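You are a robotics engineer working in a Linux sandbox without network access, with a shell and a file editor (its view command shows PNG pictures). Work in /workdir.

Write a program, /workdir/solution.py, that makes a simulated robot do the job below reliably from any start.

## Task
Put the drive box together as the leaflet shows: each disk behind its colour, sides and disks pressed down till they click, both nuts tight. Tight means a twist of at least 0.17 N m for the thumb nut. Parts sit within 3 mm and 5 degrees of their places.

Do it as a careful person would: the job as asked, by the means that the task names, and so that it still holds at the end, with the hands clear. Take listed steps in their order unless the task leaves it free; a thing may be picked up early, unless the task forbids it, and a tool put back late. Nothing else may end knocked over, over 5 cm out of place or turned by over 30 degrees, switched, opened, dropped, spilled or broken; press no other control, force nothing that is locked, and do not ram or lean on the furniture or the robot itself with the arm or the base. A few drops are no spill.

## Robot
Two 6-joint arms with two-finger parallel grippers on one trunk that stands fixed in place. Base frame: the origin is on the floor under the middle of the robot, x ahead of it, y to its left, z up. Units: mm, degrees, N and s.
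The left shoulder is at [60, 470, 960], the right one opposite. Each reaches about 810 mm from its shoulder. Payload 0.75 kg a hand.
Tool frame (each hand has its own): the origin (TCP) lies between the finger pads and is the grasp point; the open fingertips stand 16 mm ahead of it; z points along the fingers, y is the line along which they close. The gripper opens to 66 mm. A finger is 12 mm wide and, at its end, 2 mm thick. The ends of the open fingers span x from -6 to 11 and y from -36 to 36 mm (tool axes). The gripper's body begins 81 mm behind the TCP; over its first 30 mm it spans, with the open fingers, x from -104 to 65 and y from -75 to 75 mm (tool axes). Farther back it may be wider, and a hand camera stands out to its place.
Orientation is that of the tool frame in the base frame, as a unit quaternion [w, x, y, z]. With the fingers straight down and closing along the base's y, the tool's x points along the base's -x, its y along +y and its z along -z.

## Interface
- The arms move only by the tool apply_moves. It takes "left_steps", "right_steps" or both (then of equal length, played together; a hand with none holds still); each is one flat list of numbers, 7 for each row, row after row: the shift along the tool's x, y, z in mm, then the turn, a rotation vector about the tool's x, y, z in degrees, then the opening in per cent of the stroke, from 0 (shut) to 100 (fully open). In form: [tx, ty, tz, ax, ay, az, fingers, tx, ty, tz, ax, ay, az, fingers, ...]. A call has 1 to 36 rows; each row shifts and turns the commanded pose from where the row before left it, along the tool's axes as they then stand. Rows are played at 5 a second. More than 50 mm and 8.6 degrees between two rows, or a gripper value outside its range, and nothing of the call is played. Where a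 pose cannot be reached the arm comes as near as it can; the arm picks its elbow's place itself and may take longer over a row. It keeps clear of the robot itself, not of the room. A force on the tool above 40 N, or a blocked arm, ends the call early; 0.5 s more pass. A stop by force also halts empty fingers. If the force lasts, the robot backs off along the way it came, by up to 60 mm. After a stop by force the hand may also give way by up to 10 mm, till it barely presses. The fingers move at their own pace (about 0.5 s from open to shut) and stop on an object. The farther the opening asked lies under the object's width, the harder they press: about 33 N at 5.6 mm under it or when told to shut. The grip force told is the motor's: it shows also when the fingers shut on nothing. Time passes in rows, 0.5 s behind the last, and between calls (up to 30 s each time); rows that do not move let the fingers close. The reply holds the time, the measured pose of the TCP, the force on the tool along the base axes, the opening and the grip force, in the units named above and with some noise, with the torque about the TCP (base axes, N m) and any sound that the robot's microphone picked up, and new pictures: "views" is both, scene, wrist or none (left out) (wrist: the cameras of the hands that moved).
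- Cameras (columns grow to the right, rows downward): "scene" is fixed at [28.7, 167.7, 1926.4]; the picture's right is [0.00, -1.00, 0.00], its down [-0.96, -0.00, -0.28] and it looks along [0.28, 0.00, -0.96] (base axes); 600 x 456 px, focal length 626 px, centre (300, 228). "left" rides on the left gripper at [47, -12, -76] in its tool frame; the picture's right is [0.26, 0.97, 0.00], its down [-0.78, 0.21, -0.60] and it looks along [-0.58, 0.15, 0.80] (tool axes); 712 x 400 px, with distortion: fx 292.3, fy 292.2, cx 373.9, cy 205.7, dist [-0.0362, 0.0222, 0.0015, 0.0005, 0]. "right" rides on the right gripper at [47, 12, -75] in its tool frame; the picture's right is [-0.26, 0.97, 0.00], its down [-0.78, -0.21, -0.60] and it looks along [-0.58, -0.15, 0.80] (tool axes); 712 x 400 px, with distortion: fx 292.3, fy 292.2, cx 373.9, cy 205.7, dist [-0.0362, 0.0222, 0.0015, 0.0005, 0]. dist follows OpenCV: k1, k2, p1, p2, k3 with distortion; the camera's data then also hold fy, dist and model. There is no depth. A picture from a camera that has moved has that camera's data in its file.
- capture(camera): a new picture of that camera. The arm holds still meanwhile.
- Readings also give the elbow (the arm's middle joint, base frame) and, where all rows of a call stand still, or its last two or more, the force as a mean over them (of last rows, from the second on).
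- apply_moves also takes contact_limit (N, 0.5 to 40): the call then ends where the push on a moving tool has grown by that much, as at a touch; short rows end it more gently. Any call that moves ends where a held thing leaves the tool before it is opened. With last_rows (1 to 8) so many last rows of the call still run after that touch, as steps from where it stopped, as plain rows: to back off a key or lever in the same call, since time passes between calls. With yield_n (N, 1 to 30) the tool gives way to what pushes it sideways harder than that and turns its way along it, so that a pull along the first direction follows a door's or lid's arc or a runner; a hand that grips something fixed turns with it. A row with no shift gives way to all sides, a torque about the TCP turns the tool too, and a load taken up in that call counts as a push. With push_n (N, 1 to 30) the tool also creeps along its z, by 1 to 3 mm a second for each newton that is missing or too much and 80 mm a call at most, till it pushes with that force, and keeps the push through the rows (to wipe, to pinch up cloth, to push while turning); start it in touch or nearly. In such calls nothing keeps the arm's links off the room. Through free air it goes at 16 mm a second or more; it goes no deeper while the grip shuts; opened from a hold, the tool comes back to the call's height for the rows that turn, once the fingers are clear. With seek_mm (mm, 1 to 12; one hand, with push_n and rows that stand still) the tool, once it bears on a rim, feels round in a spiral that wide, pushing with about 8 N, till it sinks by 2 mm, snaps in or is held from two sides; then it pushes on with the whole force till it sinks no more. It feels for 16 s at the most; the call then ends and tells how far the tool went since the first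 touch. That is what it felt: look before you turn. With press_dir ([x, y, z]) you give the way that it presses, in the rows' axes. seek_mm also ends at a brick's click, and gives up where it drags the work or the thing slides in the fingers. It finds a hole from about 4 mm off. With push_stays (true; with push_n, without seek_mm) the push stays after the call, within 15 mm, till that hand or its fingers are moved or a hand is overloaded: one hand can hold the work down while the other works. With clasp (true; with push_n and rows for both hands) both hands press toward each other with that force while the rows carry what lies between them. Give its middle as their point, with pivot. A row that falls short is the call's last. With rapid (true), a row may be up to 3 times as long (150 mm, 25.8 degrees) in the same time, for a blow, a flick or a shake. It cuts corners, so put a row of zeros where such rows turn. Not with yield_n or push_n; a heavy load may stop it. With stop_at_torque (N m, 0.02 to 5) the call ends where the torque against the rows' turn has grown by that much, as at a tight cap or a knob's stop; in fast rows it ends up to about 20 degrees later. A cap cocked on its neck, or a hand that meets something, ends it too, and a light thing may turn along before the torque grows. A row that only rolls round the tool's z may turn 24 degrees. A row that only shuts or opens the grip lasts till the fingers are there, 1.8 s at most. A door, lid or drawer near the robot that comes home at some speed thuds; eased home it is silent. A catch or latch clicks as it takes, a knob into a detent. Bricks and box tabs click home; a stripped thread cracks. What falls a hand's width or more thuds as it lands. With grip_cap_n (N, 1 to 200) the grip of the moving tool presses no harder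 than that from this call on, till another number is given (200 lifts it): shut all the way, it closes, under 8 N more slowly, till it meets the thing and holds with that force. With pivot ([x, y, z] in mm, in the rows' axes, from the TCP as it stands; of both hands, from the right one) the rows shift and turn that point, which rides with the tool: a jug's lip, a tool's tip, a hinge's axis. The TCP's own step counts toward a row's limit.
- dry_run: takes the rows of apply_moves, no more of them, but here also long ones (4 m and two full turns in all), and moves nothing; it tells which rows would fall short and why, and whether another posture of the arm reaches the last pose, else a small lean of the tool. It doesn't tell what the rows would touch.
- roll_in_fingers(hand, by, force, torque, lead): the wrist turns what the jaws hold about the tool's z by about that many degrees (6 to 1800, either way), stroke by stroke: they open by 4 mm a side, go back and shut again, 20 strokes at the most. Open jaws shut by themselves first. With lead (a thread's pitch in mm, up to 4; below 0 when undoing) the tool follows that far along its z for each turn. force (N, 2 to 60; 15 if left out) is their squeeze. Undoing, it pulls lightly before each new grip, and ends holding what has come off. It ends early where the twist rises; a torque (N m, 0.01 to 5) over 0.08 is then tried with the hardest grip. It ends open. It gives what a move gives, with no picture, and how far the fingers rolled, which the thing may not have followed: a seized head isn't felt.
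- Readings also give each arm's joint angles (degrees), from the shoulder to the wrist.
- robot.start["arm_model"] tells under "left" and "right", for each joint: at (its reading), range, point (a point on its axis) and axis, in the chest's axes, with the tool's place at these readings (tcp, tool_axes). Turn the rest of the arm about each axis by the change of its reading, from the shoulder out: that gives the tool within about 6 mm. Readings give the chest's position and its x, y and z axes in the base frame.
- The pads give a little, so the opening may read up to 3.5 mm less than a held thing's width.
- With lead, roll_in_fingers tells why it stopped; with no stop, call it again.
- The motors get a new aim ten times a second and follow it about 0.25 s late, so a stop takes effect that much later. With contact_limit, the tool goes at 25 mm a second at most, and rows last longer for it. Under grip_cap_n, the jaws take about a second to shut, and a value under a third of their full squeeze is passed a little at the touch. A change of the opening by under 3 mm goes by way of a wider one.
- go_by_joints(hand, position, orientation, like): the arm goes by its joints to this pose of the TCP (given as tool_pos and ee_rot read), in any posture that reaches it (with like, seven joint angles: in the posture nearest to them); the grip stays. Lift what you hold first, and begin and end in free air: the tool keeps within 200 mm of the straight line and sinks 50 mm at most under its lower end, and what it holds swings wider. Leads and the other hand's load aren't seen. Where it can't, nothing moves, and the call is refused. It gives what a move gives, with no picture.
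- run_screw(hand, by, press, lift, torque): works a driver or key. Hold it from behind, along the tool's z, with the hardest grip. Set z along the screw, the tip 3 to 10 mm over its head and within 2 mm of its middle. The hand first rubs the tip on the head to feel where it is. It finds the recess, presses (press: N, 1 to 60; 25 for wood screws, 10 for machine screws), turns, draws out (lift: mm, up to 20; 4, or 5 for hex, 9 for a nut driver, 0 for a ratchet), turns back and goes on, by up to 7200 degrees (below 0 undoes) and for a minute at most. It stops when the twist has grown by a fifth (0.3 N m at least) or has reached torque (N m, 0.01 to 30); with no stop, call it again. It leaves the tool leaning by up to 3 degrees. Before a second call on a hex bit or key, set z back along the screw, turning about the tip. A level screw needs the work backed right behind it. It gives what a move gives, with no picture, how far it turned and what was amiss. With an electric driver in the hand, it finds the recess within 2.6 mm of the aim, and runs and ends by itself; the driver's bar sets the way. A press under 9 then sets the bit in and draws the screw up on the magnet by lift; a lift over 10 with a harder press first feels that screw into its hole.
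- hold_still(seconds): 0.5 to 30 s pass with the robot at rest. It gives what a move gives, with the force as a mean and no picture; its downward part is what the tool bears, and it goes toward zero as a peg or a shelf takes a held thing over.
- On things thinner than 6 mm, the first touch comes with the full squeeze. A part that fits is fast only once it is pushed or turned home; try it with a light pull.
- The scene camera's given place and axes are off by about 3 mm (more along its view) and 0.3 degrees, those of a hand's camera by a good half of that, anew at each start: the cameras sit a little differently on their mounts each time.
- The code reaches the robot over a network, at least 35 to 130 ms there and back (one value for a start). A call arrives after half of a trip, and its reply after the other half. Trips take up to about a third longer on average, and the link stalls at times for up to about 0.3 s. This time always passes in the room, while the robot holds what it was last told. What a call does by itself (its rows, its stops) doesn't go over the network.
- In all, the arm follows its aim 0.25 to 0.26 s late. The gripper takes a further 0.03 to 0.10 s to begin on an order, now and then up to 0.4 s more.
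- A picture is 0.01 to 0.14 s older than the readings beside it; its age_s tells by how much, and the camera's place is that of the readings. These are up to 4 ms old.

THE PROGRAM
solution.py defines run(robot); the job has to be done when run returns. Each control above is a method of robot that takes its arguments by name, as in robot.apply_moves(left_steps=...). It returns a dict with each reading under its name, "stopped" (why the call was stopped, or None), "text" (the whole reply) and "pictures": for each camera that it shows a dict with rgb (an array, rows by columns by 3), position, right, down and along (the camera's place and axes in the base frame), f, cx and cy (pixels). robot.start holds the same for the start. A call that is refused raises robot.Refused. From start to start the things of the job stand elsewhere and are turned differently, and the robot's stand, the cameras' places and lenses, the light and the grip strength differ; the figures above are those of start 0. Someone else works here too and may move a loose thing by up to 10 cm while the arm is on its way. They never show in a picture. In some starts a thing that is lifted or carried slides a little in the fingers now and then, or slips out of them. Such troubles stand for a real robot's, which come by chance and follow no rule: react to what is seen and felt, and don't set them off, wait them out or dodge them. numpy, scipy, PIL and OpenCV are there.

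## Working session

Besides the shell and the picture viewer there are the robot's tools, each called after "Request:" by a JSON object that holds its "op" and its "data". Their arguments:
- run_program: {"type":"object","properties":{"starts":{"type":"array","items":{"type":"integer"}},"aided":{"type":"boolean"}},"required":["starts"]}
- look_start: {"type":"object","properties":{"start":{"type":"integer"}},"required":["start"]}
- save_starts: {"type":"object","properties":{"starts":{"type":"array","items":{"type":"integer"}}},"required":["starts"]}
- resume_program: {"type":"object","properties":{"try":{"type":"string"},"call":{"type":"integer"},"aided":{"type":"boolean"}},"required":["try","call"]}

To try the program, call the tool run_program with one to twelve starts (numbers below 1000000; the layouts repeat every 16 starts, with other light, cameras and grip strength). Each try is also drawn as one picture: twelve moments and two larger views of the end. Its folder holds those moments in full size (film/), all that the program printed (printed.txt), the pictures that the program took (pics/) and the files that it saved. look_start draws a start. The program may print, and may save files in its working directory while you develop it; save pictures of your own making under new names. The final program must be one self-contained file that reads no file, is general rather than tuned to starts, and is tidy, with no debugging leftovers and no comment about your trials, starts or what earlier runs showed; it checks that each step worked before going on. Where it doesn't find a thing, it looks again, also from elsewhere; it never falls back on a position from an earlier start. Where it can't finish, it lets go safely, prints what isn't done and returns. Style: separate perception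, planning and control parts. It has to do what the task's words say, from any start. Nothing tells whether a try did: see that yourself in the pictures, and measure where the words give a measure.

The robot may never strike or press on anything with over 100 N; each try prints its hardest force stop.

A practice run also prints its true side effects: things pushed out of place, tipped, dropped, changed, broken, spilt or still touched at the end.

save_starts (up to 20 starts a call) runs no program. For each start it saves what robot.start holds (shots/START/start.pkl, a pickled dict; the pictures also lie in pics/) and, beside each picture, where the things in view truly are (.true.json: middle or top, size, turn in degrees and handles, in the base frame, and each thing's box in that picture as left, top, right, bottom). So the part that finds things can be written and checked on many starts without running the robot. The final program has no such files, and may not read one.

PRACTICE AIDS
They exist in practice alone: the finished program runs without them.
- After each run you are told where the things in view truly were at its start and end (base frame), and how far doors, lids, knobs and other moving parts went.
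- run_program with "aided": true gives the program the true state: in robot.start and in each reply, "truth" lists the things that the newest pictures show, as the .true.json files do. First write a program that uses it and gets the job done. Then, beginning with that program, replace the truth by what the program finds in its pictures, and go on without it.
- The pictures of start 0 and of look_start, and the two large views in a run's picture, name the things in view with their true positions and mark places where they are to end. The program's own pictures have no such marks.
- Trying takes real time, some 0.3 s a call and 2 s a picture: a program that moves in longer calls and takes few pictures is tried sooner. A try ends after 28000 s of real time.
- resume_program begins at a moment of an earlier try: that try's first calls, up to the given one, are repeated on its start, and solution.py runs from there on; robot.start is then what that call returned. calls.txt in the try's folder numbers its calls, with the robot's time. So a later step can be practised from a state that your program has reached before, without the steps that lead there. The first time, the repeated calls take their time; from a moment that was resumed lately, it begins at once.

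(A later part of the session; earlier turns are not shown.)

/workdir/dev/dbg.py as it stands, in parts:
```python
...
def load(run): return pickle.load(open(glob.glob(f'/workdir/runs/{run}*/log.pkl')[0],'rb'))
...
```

```bash
cd /workdir; cat dev/kin.py dev/exlib.py dev/dbg.py dev/vl.py; cat dev/ba.py
```

```text
import numpy as np, pickle, time
from scipy.spatial.transform import Rotation as Rot
np.set_printoptions(precision=2,suppress=True,linewidth=200)
def Q(q): return Rot.from_quat([q[1],q[2],q[3],q[0]]).as_matrix()
def rv(v): return Rot.from_rotvec(np.radians(v)).as_matrix()
def lg(R): return np.degrees(Rot.from_matrix(R).as_rotvec())
def Rx(a): a=np.radians(a);c,s=np.cos(a),np.sin(a);return np.array([[1,0,0],[0,c,-s],[0,s,c]])
def Ry(a): a=np.radians(a);c,s=np.cos(a),np.sin(a);return np.array([[c,0,s],[0,1,0],[-s,0,c]])
def Rz(a): a=np.radians(a);c,s=np.cos(a),np.sin(a);return np.array([[c,-s,0],[s,c,0],[0,0,1]])
DOWN=np.diag([-1.,1,-1]); FL=np.array([[0,0,1],[0,1,0],[-1,0,0.]])
SG={'left':np.array([-1,1,1,-1,1,-1.]),'right':np.ones(6)}
SH={'left':np.array([60,470,960.]),'right':np.array([60,-470,960.])}
UP=np.array([59.55,0,300]);FA=300.;HA=199.7
def ori(yaw=0,pitch=0,roll=0): return Rz(yaw)@Ry(-pitch)@Rx(roll)@DOWN
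def fk(h,q):
    q=np.array(q)*SG[h]
    A=Rz(q[0])@Ry(q[1]);el=SH[h]+A@UP
    B=A@Ry(q[2]-90);wr=el+B[:,0]*FA
    R=B@Rx(q[3])@Ry(q[4])@Rx(q[5])@FL
    return wr+R[:,2]*HA,R
def ik(h,p,R):
    w=p-R[:,2]*HA-SH[h];d=np.linalg.norm(w);U=np.linalg.norm(UP)
    if d>U+FA: return None
    q0=np.degrees(np.arctan2(w[1],w[0]));el=np.degrees(np.arcsin(w[2]/d))
    a=np.degrees(np.arccos((U*U+d*d-FA*FA)/(2*U*d)));b=np.degrees(np.arccos((FA*FA+d*d-U*U)/(2*FA*d)))
    q1=90-(el+a)-np.degrees(np.arctan2(UP[0],UP[2]));q2=(b-el)+90-q1
    M=(Rz(q0)@Ry(q1+q2-90)).T@R@FL.T
    q4=np.degrees(np.arccos(np.clip(M[0,0],-1,1)));q3=np.degrees(np.arctan2(M[1,0],-M[2,0]));q5=np.degrees(np.arctan2(M[0,1],M[0,2]))
    return np.array([q0,q1,q2,q3,q4,q5])*SG[h]
def J(l,h): return np.array(l[h+'_joint angles'])[[0,1,3,4,5,6]]
def jac(h,q):
    p,R=fk(h,q);Jm=np.zeros((6,6))
    for j in range(6):
        d=np.zeros(6);d[j]=.01;p2,R2=fk(h,q+d);Jm[:,j]=np.r_[(p2-p)/1000,np.radians(lg(R2@R.T))]/np.radians(.01)
    return Jm
def tau(h,q):
    q=q*SG[h];A=Rz(q[0])@Ry(q[1]);el=A@UP;Bm=A@Ry(q[2]-90);wr=el+Bm[:,0]*FA;C=Bm@Rx(q[3]);R=C@Ry(q[4])@Rx(q[5])@FL
    hc=wr+R[:,2]*90-R[:,0]*12;g=np.array([0,0,-9.81e-3])
    ms=[(.8,el*.65),(.7,el+Bm[:,0]*180),(.8,hc)]
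    T=lambda o,a,k:sum(m*np.dot(np.cross(p-o,g),a) for m,p in ms[k:])
    return np.array([0,T(0,A[:,1],0),T(el,A[:,1],1),T(wr,Bm[:,0],2),T(wr,C[:,1],2),T(wr,R[:,2],2)])*SG[h]
class Ex:
    def __init__(s,robot):
        s.r=robot; s.last=robot.start; s.log=[]
        s.cmd={h:s.pose(h) for h in('left','right')}
        s.rec('start',robot.start)
    def rec(s,tag,rep):
        s.last={**s.last,**rep}
        d=dict(rep); d['tag']=tag; d['cmd']={h:(c[0].copy(),c[1].copy()) for h,c in s.cmd.items()}
        s.log.append(d); return rep
    def pose(s,h): return np.array(s.last[h+'_tool_pos'],float),Q(s.last[h+'_ee_rot'])
    def move(s,h,p,R=None,g=100,step=40,ang=8,tag='',extra=0,quiet=False,joint=False,ok=False,**kw):
        p0,R0=s.cmd[h]; p=np.array(p,float); R=R0 if R is None else R
        w=lg(R0.T@R)
        n=int(max(1,np.ceil(np.linalg.norm(p-p0)/step),np.ceil(np.linalg.norm(w)/ang)))
        while 1:
            if joint:
                a,b=ik(h,p0,R0),ik(h,p,R); P=[fk(h,a+(b-a)*i/n) for i in range(n+1)]
            else: P=[(p0+(p-p0)*i/n,R0@rv(w*i/n)) for i in range(n+1)]
            rows=[[*(A[1].T@(B[0]-A[0])),*lg(A[1].T@B[1]),g] for A,B in zip(P,P[1:])]
            r=np.array(rows)
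            if np.linalg.norm(r[:,:3],axis=1).max()<49 and np.linalg.norm(r[:,3:6],axis=1).max()<8.5: break
            n+=1
        rows+=[[0,0,0,0,0,0,g]]*extra
        s.cmd[h]=(p,R)
        while rows:
            k=dict(kw)
            if len(rows)>36: k.pop('views',None)
            rep=s.r.apply_moves(**{h+'_steps':[float(x) for r in rows[:36] for x in r]},**k); rows=rows[36:]
            s.rec(tag,rep)
            if 'out of reach' in rep['text']: raise RuntimeError([x for x in rep['text'].split('\n') if 'reach' in x])
            if rep['stopped']:
                print('STOP',rep['stopped'])
                if not ok: raise RuntimeError('stop')
                break
        pm,Rm=s.pose(h)
        if not quiet: print(len(s.log)-1,tag,h,'t',rep['time_s'],'cmd',p,'err',pm-p,lg(Rm@R.T),'F',rep[h+'_contact_force'],'w',rep[h+'_width'],rep[h+'_grip_force'],[(k,v) for k,v in rep.items() if 'sound' in k or 'hear' in k])
        if rep['stopped']: s.cmd[h]=s.pose(h)
        return rep
    def truth(s,name): return [a for a in s.last['truth'] if a['name']==name]
    def save(s): pickle.dump(s.log,open('log.pkl','wb'))
def lookpose(h,target,dist,yaw=0,pitch=0,roll=0,ax=-.35):
    R=ori(yaw,pitch,roll); sg=1 if h=='left' else -1
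    c=np.array([47,-12*sg,-76.]); a=np.array([ax,.12*sg,.9]); a/=np.linalg.norm(a)
    return np.array(target)-R@(c+a*dist),R
def okq(q): return q is not None and q[2]>24 and q[2]<150 and 25<q[4]<120 and abs(q[5])<170 and abs(q[3])<120 and q[1]<68
import pickle,glob,sys,time
sys.path.insert(0,'/workdir/dev')
from vl import tile
import numpy as np,cv2
np.set_printoptions(precision=2,suppress=True,linewidth=200)
def load(run): return pickle.load(open(glob.glob(f'/workdir/runs/{run}*/log.pkl')[0],'rb'))
def overlay(view,sets,sc=2,flip=True,label='',crop=None):
    im=((view.rgb[...,::-1]/255.)**.7*255).astype(np.uint8)
    im=cv2.resize(im,None,fx=sc,fy=sc,interpolation=cv2.INTER_CUBIC)
    for pts,found,*col in sets:
        px=(view.pixels(pts)+.5)*sc-.5
        for (u,v),f in zip(px,np.broadcast_to(found,len(px))):
            if abs(u)<1e4 and abs(v)<1e4: cv2.circle(im,(int(u*16),int(v*16)),12 if sc>1.4 else 6,(col[0] if col else (0,255,0)) if f else (0,0,255),-1,cv2.LINE_AA,4)
    if flip: im=im[::-1,::-1].copy()
    if crop: im=im[int(crop[1]*sc):int(crop[3]*sc),int(crop[0]*sc):int(crop[2]*sc)].copy()
    cv2.putText(im,label,(3,18),0,.6,(0,255,255),2)
    return im
import sys,cv2,numpy as np,pickle,glob
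# usage: vl.py run scale cols idx[cam][:crop(in upright coords)] ...  -> pics/a.png
def tile(ims,cols,out='/workdir/pics/a.png'):
    H=max(i.shape[0] for i in ims);W=max(i.shape[1] for i in ims)
    ims=[cv2.copyMakeBorder(i,0,H-i.shape[0],0,W-i.shape[1],0) for i in ims]
    while len(ims)%cols: ims.append(ims[0]*0)
    cv2.imwrite(out,np.vstack([np.hstack(ims[i:i+cols]) for i in range(0,len(ims),cols)]))
if __name__=='__main__':
  L=pickle.load(open(glob.glob(f'/workdir/runs/{sys.argv[1]}*/log.pkl')[0],'rb'));sc,cols=float(sys.argv[2]),int(sys.argv[3])
  ims=[]
  for f in sys.argv[4:]:
    crop=None
    if ':' in f: f,crop=f.split(':'); crop=list(map(int,crop.split(',')))
    cam={'l':'left','r':'right','s':'scene'}.get(f[-1]); i=int(f[:-1] if cam else f)
    P=L[i]['pictures'];cam=cam or list(P)[0]
    im=P[cam]['rgb'][...,::-1]
    if cam!='scene': im=im[::-1,::-1]
    if crop: im=im[crop[1]:crop[3],crop[0]:crop[2]]
    im=((im/255.)**.7*255).astype(np.uint8)
    im=cv2.resize(im,None,fx=sc,fy=sc,interpolation=cv2.INTER_CUBIC if sc>1 else cv2.INTER_AREA)
    cv2.putText(im,f,(3,18),0,.6,(0,255,255),2);ims.append(im)
  tile(ims,cols)
for f in('src/a_geometry.py','dev/pmodel.py','src/c_vision.py','dev/dbg.py'): exec(open(f).read())
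import os
L=load('005');mask=pickle.load(open('dev/mask.pkl','rb'));cams=pickle.load(open('dev/cams005.pkl','rb'))
P=dict(P0)
if os.path.exists('dev/P.pkl'): P.update(pickle.load(open('dev/P.pkl','rb')))
for a in sys.argv[2:]: k,v=a.split('=');P[k]=float(v)
free=[k for k in P if k not in('skr','bpt','hrx','r0','bt','ribz','skp','swp')]
def edges(P): return [apply(T,np.array([e[:2] for s in S for e in s.edges])) for S,T in model(P).values()]
V={}
for i,(h,T,s) in cams.items():
    if i in(34,35,36):continue
    v=View(L[i]['pictures'][h]);v.usable[mask[h]>0]=0;V[i]=v
for it in range(int(sys.argv[1])):
    G=[(Shape(s),T) for s,T in model(P).values()];E0=edges(P);off=np.cumsum([0]+[len(e) for e in E0]);E0=np.vstack(E0)
    dE=np.array([(np.vstack(edges({**P,k:P[k]+.01}))-E0)/.01 for k in free])
    n=len(free)+4;D=[]
    for i,v in V.items():
        h,T,_=cams[i];F=Fit(v,G,T,step_map(inv(T))@spread(.5,.1)@step_map(inv(T)).T*1);o=F.outline;T=F.frame
        pl,w=o.matches(v,5);M=o.motion(v,T);m=np.einsum('ij,ijk->ik',o.normals,M)
        e=np.array([off[b]+G[b][0].edge[k] for b,k in zip(o.body,o.index)]);X=np.array([apply(G[b][1],G[b][0].points[k]) for b,k in zip(o.body,o.index)])
        pl=pl-np.einsum('ij,ij->i',v.pixels(apply(T,X))-v.pixels(o.points),o.normals)[:,None]
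        sh=np.linalg.norm(X-E0[e,0],axis=1)/np.linalg.norm(E0[e,1]-E0[e,0],axis=1)
        Jp=np.einsum('pij,ij->ip',dE[:,e,0]*(1-sh)[:,None]+dE[:,e,1]*sh[:,None],m[:,:3])
        px=v.pixels(o.points);c=tones(v.colours(px[:,None]+np.array([-2,2])[:,None]*o.normals[:,None]))[...,0]
        Jp=np.c_[Jp,c[:,1]-c[:,0],o.normals,np.einsum('ij,ij->i',px-v.centre,o.normals)/v.f]
        D.append([i,T,np.c_[m,Jp],pl,w,o.weight,np.zeros(6),F.score])
    x=np.zeros(n)
    for width in(2,1.5,1.2,1,.8,.7,.7,.6,.6,.6):
        H=np.eye(n)*.3;g=np.zeros(n);back=[]
        for d in D:
            i,T,A,pl,w,ow,s,_=d;miss=pl-(A@np.r_[s,x])[:,None];b=w*np.exp(-.5*(miss/width)**2);b/=b.sum(1,keepdims=True)+.15
            Hf=A.T@(A*(ow*b.sum(1))[:,None]);gf=A.T@(ow*(b*pl).sum(1));Ci=np.linalg.inv(Hf[:6,:6]+.01*np.eye(6))
            H+=Hf[6:,6:]-Hf[6:,:6]@Ci@Hf[:6,6:];g+=gf[6:]-Hf[6:,:6]@Ci@gf[:6];back.append((Ci,gf[:6],Hf[:6,6:]))
        x=np.linalg.solve(H,g)
        for d,(Ci,gc,Hc) in zip(D,back): d[6]=Ci@(gc-Hc@x)
    for k,dx in zip(free,x): P[k]+=np.clip(dx,-2,2)
    for k in('cy','pt','railg','skg','cham','chamh'): P[k]=max(P[k],.3)
    for d in D: cams[d[0]]=(cams[d[0]][0],d[1]@from_step(d[6]),d[7])
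    print('score',np.mean([d[7] for d in D]),'bias,cx,cy,f',x[-4:])
sd=np.sqrt(np.diag(np.linalg.inv(H)))
print(' '.join(f'{k}={P[k]:.2f}'+('?' if s>.2 else '') for k,s in zip(free,sd)))
pickle.dump(P,open('dev/P.pkl','wb'));pickle.dump(cams,open('dev/cams005.pkl','wb'))
```

View /workdir/start0/pics/000_scene.png

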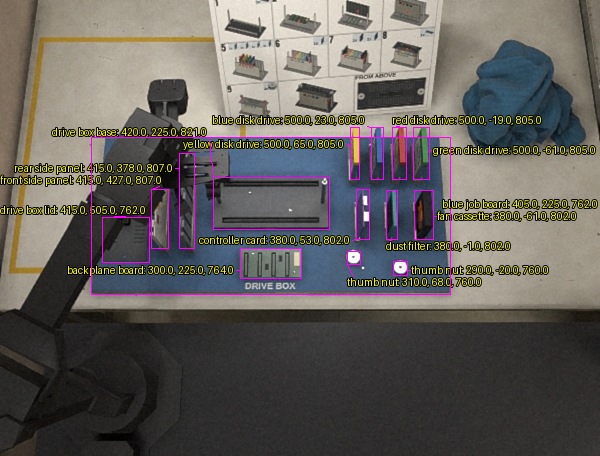

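```bash
cd /workdir; cat shots/0/pics/*scene*.true.json | python3 -c "
import json,sys
d=json.load(sys.stdin)
for a in (d if isinstance(d,list) else d.get('things',d)): print(a)
"; cat dev/e3.py; ls runs/006_start1 runs/006_start1/*|head -30; python3 -c "
import pickle
P=pickle.load(open('dev/P.pkl','rb'));print({k:round(float(v),2) for k,v in P.items()})
d=pickle.load(open('shots/0/start.pkl','rb'));print(d.keys());print(d['arm_model']['left'])"
```

```text
{'name': 'backplane board', 'centre': [300.0, 225.0, 764.0], 'size': [116.0, 56.0, 9.0], 'yaw': -90.0, 'tilt': 0, 'foot_top_z': [760.0, 769.0], 'box': [240, 248, 301, 278]}
{'name': 'fan cassette', 'centre': [380.0, -61.0, 802.0], 'size': [15.0, 70.0, 100.0], 'yaw': -90.0, 'tilt': 0, 'foot_top_z': [752.0, 852.0], 'box': [414, 190, 433, 239]}
{'name': 'dust filter', 'centre': [380.0, -1.0, 802.0], 'size': [6.0, 70.0, 100.0], 'yaw': -90.0, 'tilt': 0, 'foot_top_z': [752.0, 852.0], 'box': [386, 190, 397, 239]}
{'name': 'controller card', 'centre': [380.0, 53.0, 802.0], 'size': [10.0, 70.0, 100.0], 'yaw': -90.0, 'tilt': 2, 'foot_top_z': [752.0, 852.0], 'box': [356, 189, 369, 239]}
{'name': 'drive box lid', 'centre': [415.0, 505.0, 762.0], 'size': [220.0, 84.0, 21.0], 'yaw': 0.0, 'tilt': 0, 'foot_top_z': [752.0, 773.0], 'box': [102, 217, 149, 262]}
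{'name': 'front side panel', 'centre': [415.0, 427.0, 807.0], 'size': [180.0, 7.0, 110.0], 'yaw': 0.0, 'tilt': 0, 'foot_top_z': [752.0, 862.0], 'box': [151, 189, 168, 248]}
{'name': 'rear side panel', 'centre': [415.0, 378.0, 807.0], 'size': [180.0, 7.0, 110.0], 'yaw': 0.0, 'tilt': 0, 'foot_top_z': [752.0, 862.0], 'box': [179, 153, 194, 248]}
{'name': 'red disk drive', 'centre': [500.0, -19.0, 805.0], 'size': [10.0, 70.0, 106.0], 'yaw': -90.0, 'tilt': 0, 'foot_top_z': [752.0, 858.0], 'box': [392, 127, 406, 179]}
{'name': 'yellow disk drive', 'centre': [500.0, 65.0, 805.0], 'size': [10.0, 70.0, 106.0], 'yaw': -90.0, 'tilt': 0, 'foot_top_z': [752.0, 858.0], 'box': [350, 127, 359, 179]}
{'name': 'green disk drive', 'centre': [500.0, -61.0, 805.0], 'size': [10.0, 70.0, 106.0], 'yaw': -90.0, 'tilt': 0, 'foot_top_z': [752.0, 858.0], 'box': [413, 127, 429, 179]}
{'name': 'blue disk drive', 'centre': [500.0, 23.0, 805.0], 'size': [10.0, 70.0, 106.0], 'yaw': -90.0, 'tilt': 0, 'foot_top_z': [752.0, 858.0], 'box': [371, 127, 383, 179]}
{'name': 'thumb nut', 'centre': [310.0, 68.0, 760.0], 'size': [24.0, 24.0, 16.0], 'yaw': -86.0, 'tilt': 0, 'foot_top_z': [752.0, 768.0], 'box': [347, 251, 360, 264]}
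{'name': 'thumb nut', 'centre': [290.0, -20.0, 760.0], 'size': [24.0, 24.0, 16.0], 'yaw': -90.0, 'tilt': 0, 'foot_top_z': [752.0, 768.0], 'box': [393, 261, 407, 275]}
{'name': 'drive box base', 'centre': [420.0, 225.0, 821.0], 'size': [224.0, 104.0, 137.0], 'yaw': -90.0, 'tilt': 0, 'foot_top_z': [752.0, 889.0], 'box': [213, 177, 329, 229]}
{'name': 'blue job board', 'centre': [405.0, 225.0, 762.0], 'size': [680.0, 320.0, 44.0], 'yaw': -90.0, 'tilt': 0, 'foot_top_z': [740.0, 784.0], 'box': [91, 137, 450, 294]}
def run(robot):
    e=Ex(robot)
    try:
        e.move('right',[300,-560,1000.],ori(),joint=True,quiet=True)
        h='left'
        # finger pictures over bright table / leaflet
        for p,R in(([540,140,930],ori(-10,30)),([560,620,860],ori(-20,0))):
            e.move(h,[480,300,980],ori(0,10),joint=True,quiet=True)
            for g in(100,75,50,25,10,0): e.move(h,p,R,g=g,joint=True,extra=4,views='wrist',tag='fing',quiet=True)
        e.move(h,[480,400,980],ori(0,10),joint=True,quiet=True)
        for p0,R in(([400,100,980],ori(0,20)),([500,50,970],ori(0,35))):
            p=np.array(p0,float);e.move(h,p,R,joint=True,quiet=True,tag='big')
            e.rec('hold',robot.hold_still(seconds=1));e.rec('hold',robot.hold_still(seconds=3))
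            for ax in(2,0,1):
                for d in[-1.5]*8+[1.5]*8:
                    p[ax]+=d;e.move(h,p,R,quiet=True,tag='step%d'%ax)
        rng=np.random.default_rng(0)
        for k in range(60):
            p=np.array([400,200,980])+rng.uniform(-1,1,3)*[130,200,40];R=ori(rng.uniform(-90,30),rng.uniform(0,40))
            if okq(ik(h,p,R)): e.move(h,p,R,joint=True,quiet=True,tag='rand',step=20,ang=4,extra=2)
        e.move('left',[300,560,1000.],ori(),joint=True,quiet=True)
        h='right'
        for p,R in(([560,20,950],ori(15,35)),([290,-380,860],ori(-60,0))):
            e.move(h,[400,-300,1000],ori(0,10),joint=True,quiet=True)
            if okq(ik(h,np.array(p),R)):
              for g in(100,75,50,25,10,0): e.move(h,p,R,g=g,joint=True,extra=4,views='wrist',tag='fing',quiet=True)
    finally: e.save()
runs/006_start1/calls.txt
runs/006_start1/film.png
runs/006_start1/log.pkl
runs/006_start1/printed.txt
runs/006_start1/solution.py

runs/006_start1:
calls.txt
film
film.png
log.pkl
pics
printed.txt
solution.py

runs/006_start1/film:
00_0s.png
01_24s.png
02_39s.png
03_60s.png
04_81s.png
05_97s.png
06_121s.png
07_146s.png
08_187s.png
09_241s.png
10_287s.png
11_352s.png

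runs/006_start1/pics:
{'bx0': -173.84, 'bx1': 143.74, 'by': 339.0, 'bt': 12.0, 'basex': 51.14, 'basey': 111.39, 'baseh': 14.12, 'railx': 37.12, 'railw': 4.87, 'raily': 93.41, 'railh': 21.78, 'posty': 100.0, 'postr': 3.98, 'posth': 124.54, 'studr': 2.39, 'studh': 134.03, 'hh': 21.73, 'hdx': 38.11, 'hdy': 7.85, 'hcy': 3.66, 'hfy': 6.15, 'hny': 10.51, 'hph': 31.88, 'hpx': 93.59, 'hpr0': 146.3, 'hpr1': 159.97, 'hpf0': 195.39, 'hpf1': 208.9, 'bpz': 8.39, 'bpt': 2.0, 'bpx': 28.07, 'bpy': 58.03, 'sk0': 46.01, 'skp': 26.0, 'skw': 3.99, 'skx': 22.86, 'skh': 8.26, 'crx0': -6.91, 'crx1': 18.93, 'cry0': -54.84, 'cry1': -45.03, 'crh': 7.74, 'dx': 34.93, 'dy': 4.85, 'dh': 106.18, 'dcap': 92.19, 'fx': 34.84, 'fy': 3.12, 'fh': 100.18, 'fmx': 27.94, 'fmz': 92.31, 'nx': 34.82, 'ny': 7.51, 'nh': 100.08, 'cx': 34.98, 'cy': 1.01, 'ch': 100.21, 'cy0': -166.06, 'ctilt': 2.07, 'cb0': 7.71, 'cb1': 24.03, 'cbz0': 87.27, 'cbz1': 100.16, 'cby': 9.13, 'px': 90.03, 'pt': 0.71, 'ph': 109.81, 'ribd': 6.47, 'ribh': 110.06, 'ribz': 12.0, 'ry': 155.78, 'fry': 199.23, 'r0a': 90.01, 'r0b': 81.49, 'r1a': 74.42, 'r1b': 59.28, 'r2a': 48.68, 'r2b': 33.27, 'r3a': 22.72, 'r3b': 7.25, 'r4a': -3.31, 'r4b': -18.72, 'r5a': -29.25, 'r5b': -46.48, 'r6a': -49.47, 'r6b': -67.91, 'r7a': -84.08, 'r7b': -89.89, 'sw0': 54.0, 'swp': 26.0, 'sww': 7.97, 'swz0': 84.18, 'swz1': 99.9, 'railg': 1.79, 'skg': 2.21, 'skr': 1.0, 'rtilt': 0.26, 'ftilt': -0.39, 'hcy0': -166.09, 'hrx': -5.0, 'r0': 0.0, 'cham': 1.66, 'chamh': 3.47, 'dby': 4.75, 'dbx': 34.97}
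dict_keys(['stopped', 'text', 'time_s', 'left_tool_pos', 'left_ee_rot', 'left_contact_force', 'left_moment', 'left_width', 'left_grip_force', 'left_joint angles', 'left_elbow', 'right_tool_pos', 'right_ee_rot', 'right_contact_force', 'right_moment', 'right_width', 'right_grip_force', 'right_joint angles', 'right_elbow', 'chest position', 'chest axes', 'pictures', 'arm_model'])
{'at': [26.56, -10.33, 0.0, 98.51, -0.11, 92.63, 26.43], 'range': [[-175.0, 175.0], [-104.0, 70.0], [0.0, 0.0], [2.0, 178.0], [-175.0, 175.0], [-105.0, 126.0], [-175.0, 175.0]], 'point': [[60.0, 470.0, -48.0], [60.0, 470.0, 0.0], [60.0, 470.0, 0.0], [64.3, 467.9, 305.8], [243.1, 378.5, 312.2], [332.5, 333.8, 315.3], [331.2, 334.6, 210.6]], 'axis': [[0.0, 0.0, -1.0], [0.4472, 0.8945, 0.0], [0.0, 0.0, 0.0], [0.4472, 0.8945, 0.0], [-0.894, 0.4469, -0.0318], [0.4471, 0.8945, 0.0019], [0.0118, -0.008, 0.9999]], 'slides': [False, False, False, False, False, False, False], 'tcp': [330.2, 335.4, 115.6], 'tool_axes': [[-0.9999, 0.0013, 0.011], [0.0014, 1.0, 0.008], [-0.011, 0.008, -0.9999]]}
```

```bash
cd /workdir; python3 - <<'E'
import pickle
L=pickle.load(open('runs/005_start1/log.pkl','rb'))
print([(i,l['tag'],list(l['pictures'])) for i,l in enumerate(L) if l.get('pictures')])
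print(L[3]['text'])
E
python3 dev/vl.py 005 0.55 4 1 2 3 4 5 6 7 8 9 10 11 12 13 14 15 16
```

```text
[(0, 'start', ['scene', 'right', 'left']), (1, 'look', ['right']), (2, 'look', ['left']), (3, 'look', ['left']), (4, 'look', ['left']), (5, 'look', ['left']), (6, 'look', ['left']), (7, 'look', ['left']), (8, 'look', ['left']), (9, 'look', ['left']), (10, 'look', ['left']), (11, 'look', ['left']), (12, 'look', ['left']), (13, 'look', ['left']), (14, 'look', ['left']), (15, 'look', ['left']), (16, 'look', ['left']), (17, 'look', ['left']), (18, 'look', ['left']), (19, 'look', ['left']), (20, 'look', ['left']), (21, 'look', ['left']), (22, 'look', ['left']), (23, 'look', ['left']), (24, 'look', ['left']), (25, 'look', ['left']), (26, 'look', ['left']), (27, 'look', ['left']), (28, 'look', ['left']), (29, 'look', ['left']), (30, 'look', ['left']), (31, 'look', ['left']), (32, 'look', ['left']), (33, 'look', ['left']), (34, 'look', ['left']), (35, 'look', ['left']), (36, 'look', ['left']), (37, 'look', ['left']), (38, 'look', ['left']), (39, 'look', ['left']), (40, 'look', ['left']), (41, 'look', ['left']), (42, 'look', ['left']), (43, 'look', ['left']), (44, 'look', ['left']), (45, 'look', ['left']), (46, 'look', ['left']), (47, 'look', ['left']), (48, 'look', ['left']), (49, 'look', ['left']), (50, 'look', ['left']), (51, 'look', ['left']), (52, 'look', ['right']), (53, 'look', ['right']), (54, 'look', ['right']), (55, 'look', ['right']), (56, 'look', ['right']), (57, 'look', ['right']), (58, 'look', ['right']), (59, 'look', ['right']), (60, 'look', ['right']), (61, 'look', ['right']), (62, 'look', ['right']), (63, 'look', ['right']), (64, 'look', ['right']), (65, 'scene', ['scene'])]
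time_s: 7.5
left_tool_pos: [347.1, 96.2, 982.6]
left_ee_rot: [0.004, 0.0, 1.0, 0.0]
left_contact_force: [-5.5, 6.7, -1.8]
left_mean force: [-5.06, 6.32, -2.29]
left_moment: [-0.18, -0.09, -0.02]
left_width: 65.9
left_grip_force: 0.1
left_joint angles: [52.6, 23.0, 0.0, 72.8, -0.2, 83.9, 52.5]
left_elbow: [164.9, 333.0, 1213.0]
right_tool_pos: [299.6, -559.0, 995.6]
right_ee_rot: [-0.002, 0.0, 1.0, 0.01]
right_contact_force: [4.6, -1.5, 1.1]
right_mean force: [4.76, -1.68, 0.96]
right_moment: [-0.03, 0.12, -0.02]
right_width: 65.9
right_grip_force: 0.2
right_joint angles: [-21.2, -17.7, 0.0, 120.9, 1.0, 77.4, -21.5]
right_elbow: [27.9, -458.0, 1264.2]
left joints allow a turn about the tool's z of: [220.0, -120.0]
chest position: [-0.2, -0.1, 960.1]
chest axes: [[1.0, 0.0, 0.0], [0.0, 1.0, 0.0], [0.0, 0.0, 1.0]]
```

View /workdir/pics/a.png

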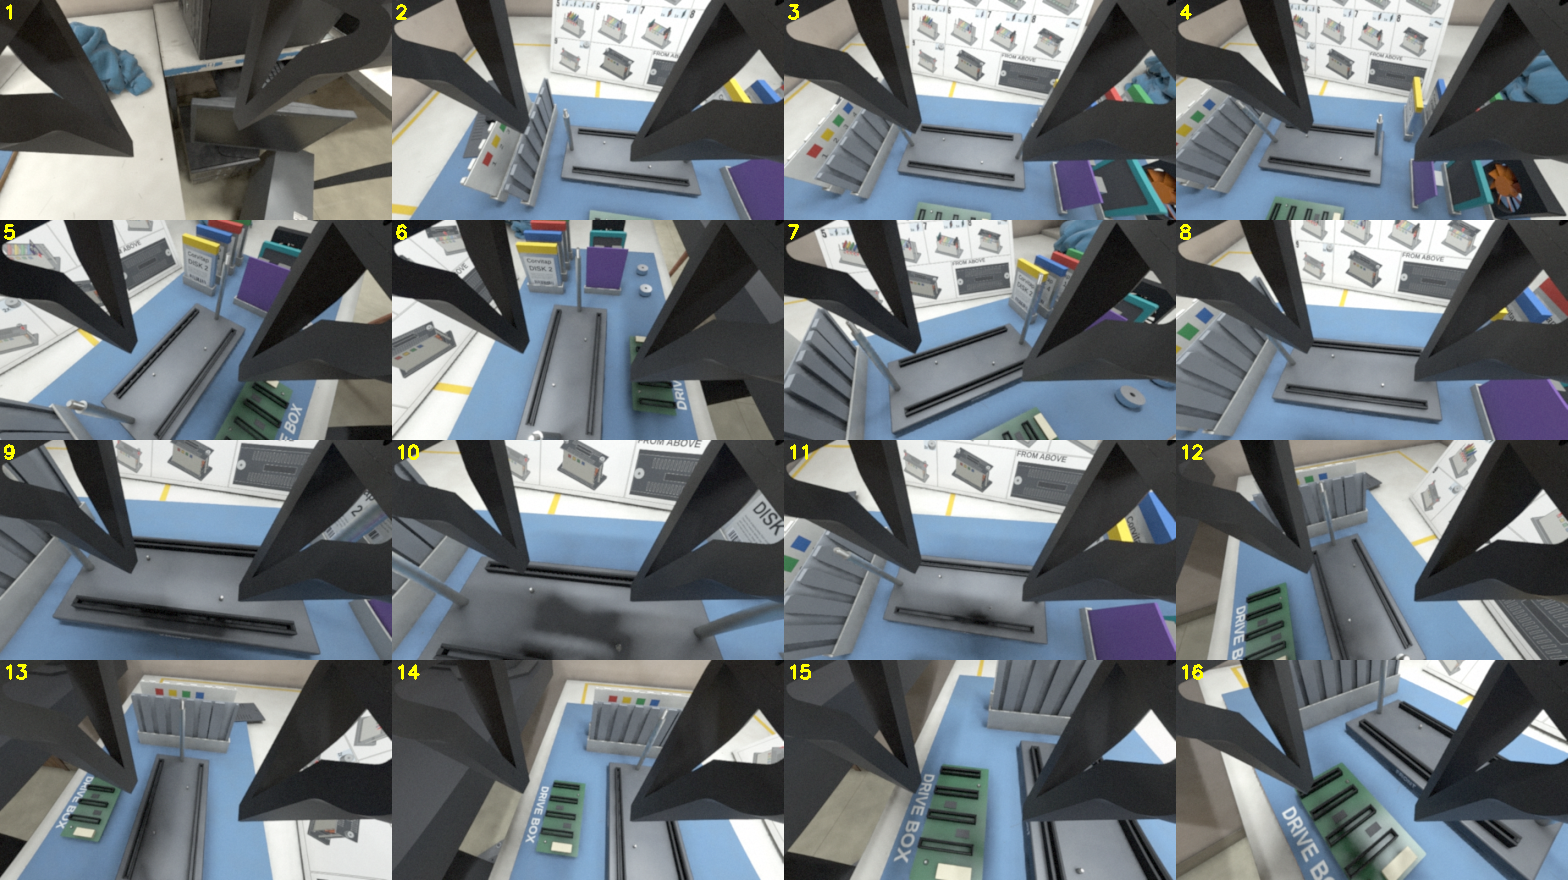

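```bash
cd /workdir; python3 dev/vl.py 005 1.1 2 15 19 28 41; python3 - <<'E'
import pickle,numpy as np
for s in range(16):
    d=pickle.load(open(f'shots/{s}/start.pkl','rb'));print(s,d['left_tool_pos'],d['left_ee_rot'],d['right_tool_pos'],np.round(d['pictures']['scene']['position']),np.round(d['pictures']['scene']['along'],2))
print({k:v for k,v in d['pictures']['left'].items() if k!='rgb'})
E
```

```text
0 [330.4, 335.3, 1075.6] [-0.005, 0.001, 1.0, 0.004] [390.1, -616.0, 957.1] [  29.  168. 1926.] [ 0.28  0.   -0.96]
1 [446.1, 277.2, 998.5] [-0.007, 0.001, 1.0, 0.003] [340.2, -91.9, 1009.2] [   8.  390. 2051.] [ 0.32 -0.23 -0.92]
2 [352.4, 224.6, 1075.2] [-0.005, 0.001, 1.0, 0.005] [422.3, -763.0, 981.9] [ -71. -863. 1646.] [ 0.46  0.58 -0.67]
3 [326.9, 133.9, 1017.5] [-0.004, 0.001, 1.0, 0.006] [335.8, -106.7, 994.6] [ -47.  225. 2083.] [ 0.35 -0.06 -0.94]
4 [354.2, 221.3, 1039.4] [-0.006, 0.001, 1.0, 0.004] [423.4, -760.9, 997.8] [-512. -941. 1766.] [ 0.67  0.51 -0.55]
5 [420.7, 233.1, 1005.8] [-0.007, 0.001, 1.0, 0.005] [342.2, -698.5, 1059.9] [ -54. -876. 2053.] [ 0.3   0.49 -0.82]
6 [304.8, 178.7, 1067.0] [-0.006, 0.002, 1.0, 0.005] [332.6, -115.8, 1005.4] [ 111.  238. 1834.] [ 0.28 -0.1  -0.96]
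7 [267.7, 110.3, 1068.9] [-0.003, 0.002, 1.0, 0.007] [342.2, -695.2, 965.4] [ -65. -616. 1746.] [ 0.39  0.59 -0.71]
8 [349.0, 229.9, 1058.1] [-0.005, 0.002, 1.0, 0.005] [363.3, -670.3, 1062.6] [ -24. -653. 1742.] [ 0.44  0.45 -0.78]
9 [355.3, 219.2, 1043.4] [-0.006, 0.002, 1.0, 0.005] [346.2, -62.9, 966.8] [-123. -344. 1892.] [ 0.43  0.4  -0.81]
10 [322.8, 143.3, 1038.0] [-0.004, 0.002, 1.0, 0.006] [340.6, -696.5, 965.4] [-540. -787. 1804.] [ 0.67  0.44 -0.6 ]
11 [359.5, 212.6, 1031.2] [-0.005, 0.002, 1.0, 0.005] [273.4, -94.3, 1084.4] [  21.  287. 1748.] [ 0.31 -0.21 -0.93]
12 [387.4, 390.7, 1002.8] [-0.006, 0.001, 1.0, 0.002] [352.5, 6.6, 966.5] [ -47. -389. 1874.] [ 0.34  0.48 -0.81]
13 [413.2, 426.3, 1005.1] [-0.007, 0.0, 1.0, 0.001] [349.2, -44.6, 966.6] [-302. -676. 2040.] [ 0.45  0.54 -0.71]
14 [439.1, 270.2, 1011.2] [-0.007, 0.001, 1.0, 0.004] [422.9, -761.2, 950.8] [ -22. -820. 1700.] [ 0.4   0.53 -0.75]
15 [310.2, 169.2, 1050.7] [-0.005, 0.001, 1.0, 0.006] [323.4, -140.8, 1019.6] [-157. -322. 1399.] [ 0.65  0.48 -0.59]
{'position': array([ 264.1,  156.7, 1127.7]), 'right': array([-0.2531,  0.9673,  0.013 ]), 'down': array([0.7822, 0.1967, 0.5912]), 'along': array([ 0.5693,  0.1598, -0.8064]), 'f': 292.3, 'cx': 373.9, 'cy': 205.7, 'fy': 292.2, 'dist': array([-0.0362,  0.0222,  0.0015,  0.0005,  0.    ]), 'model': 'radial', 'age_s': 0.035}
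```

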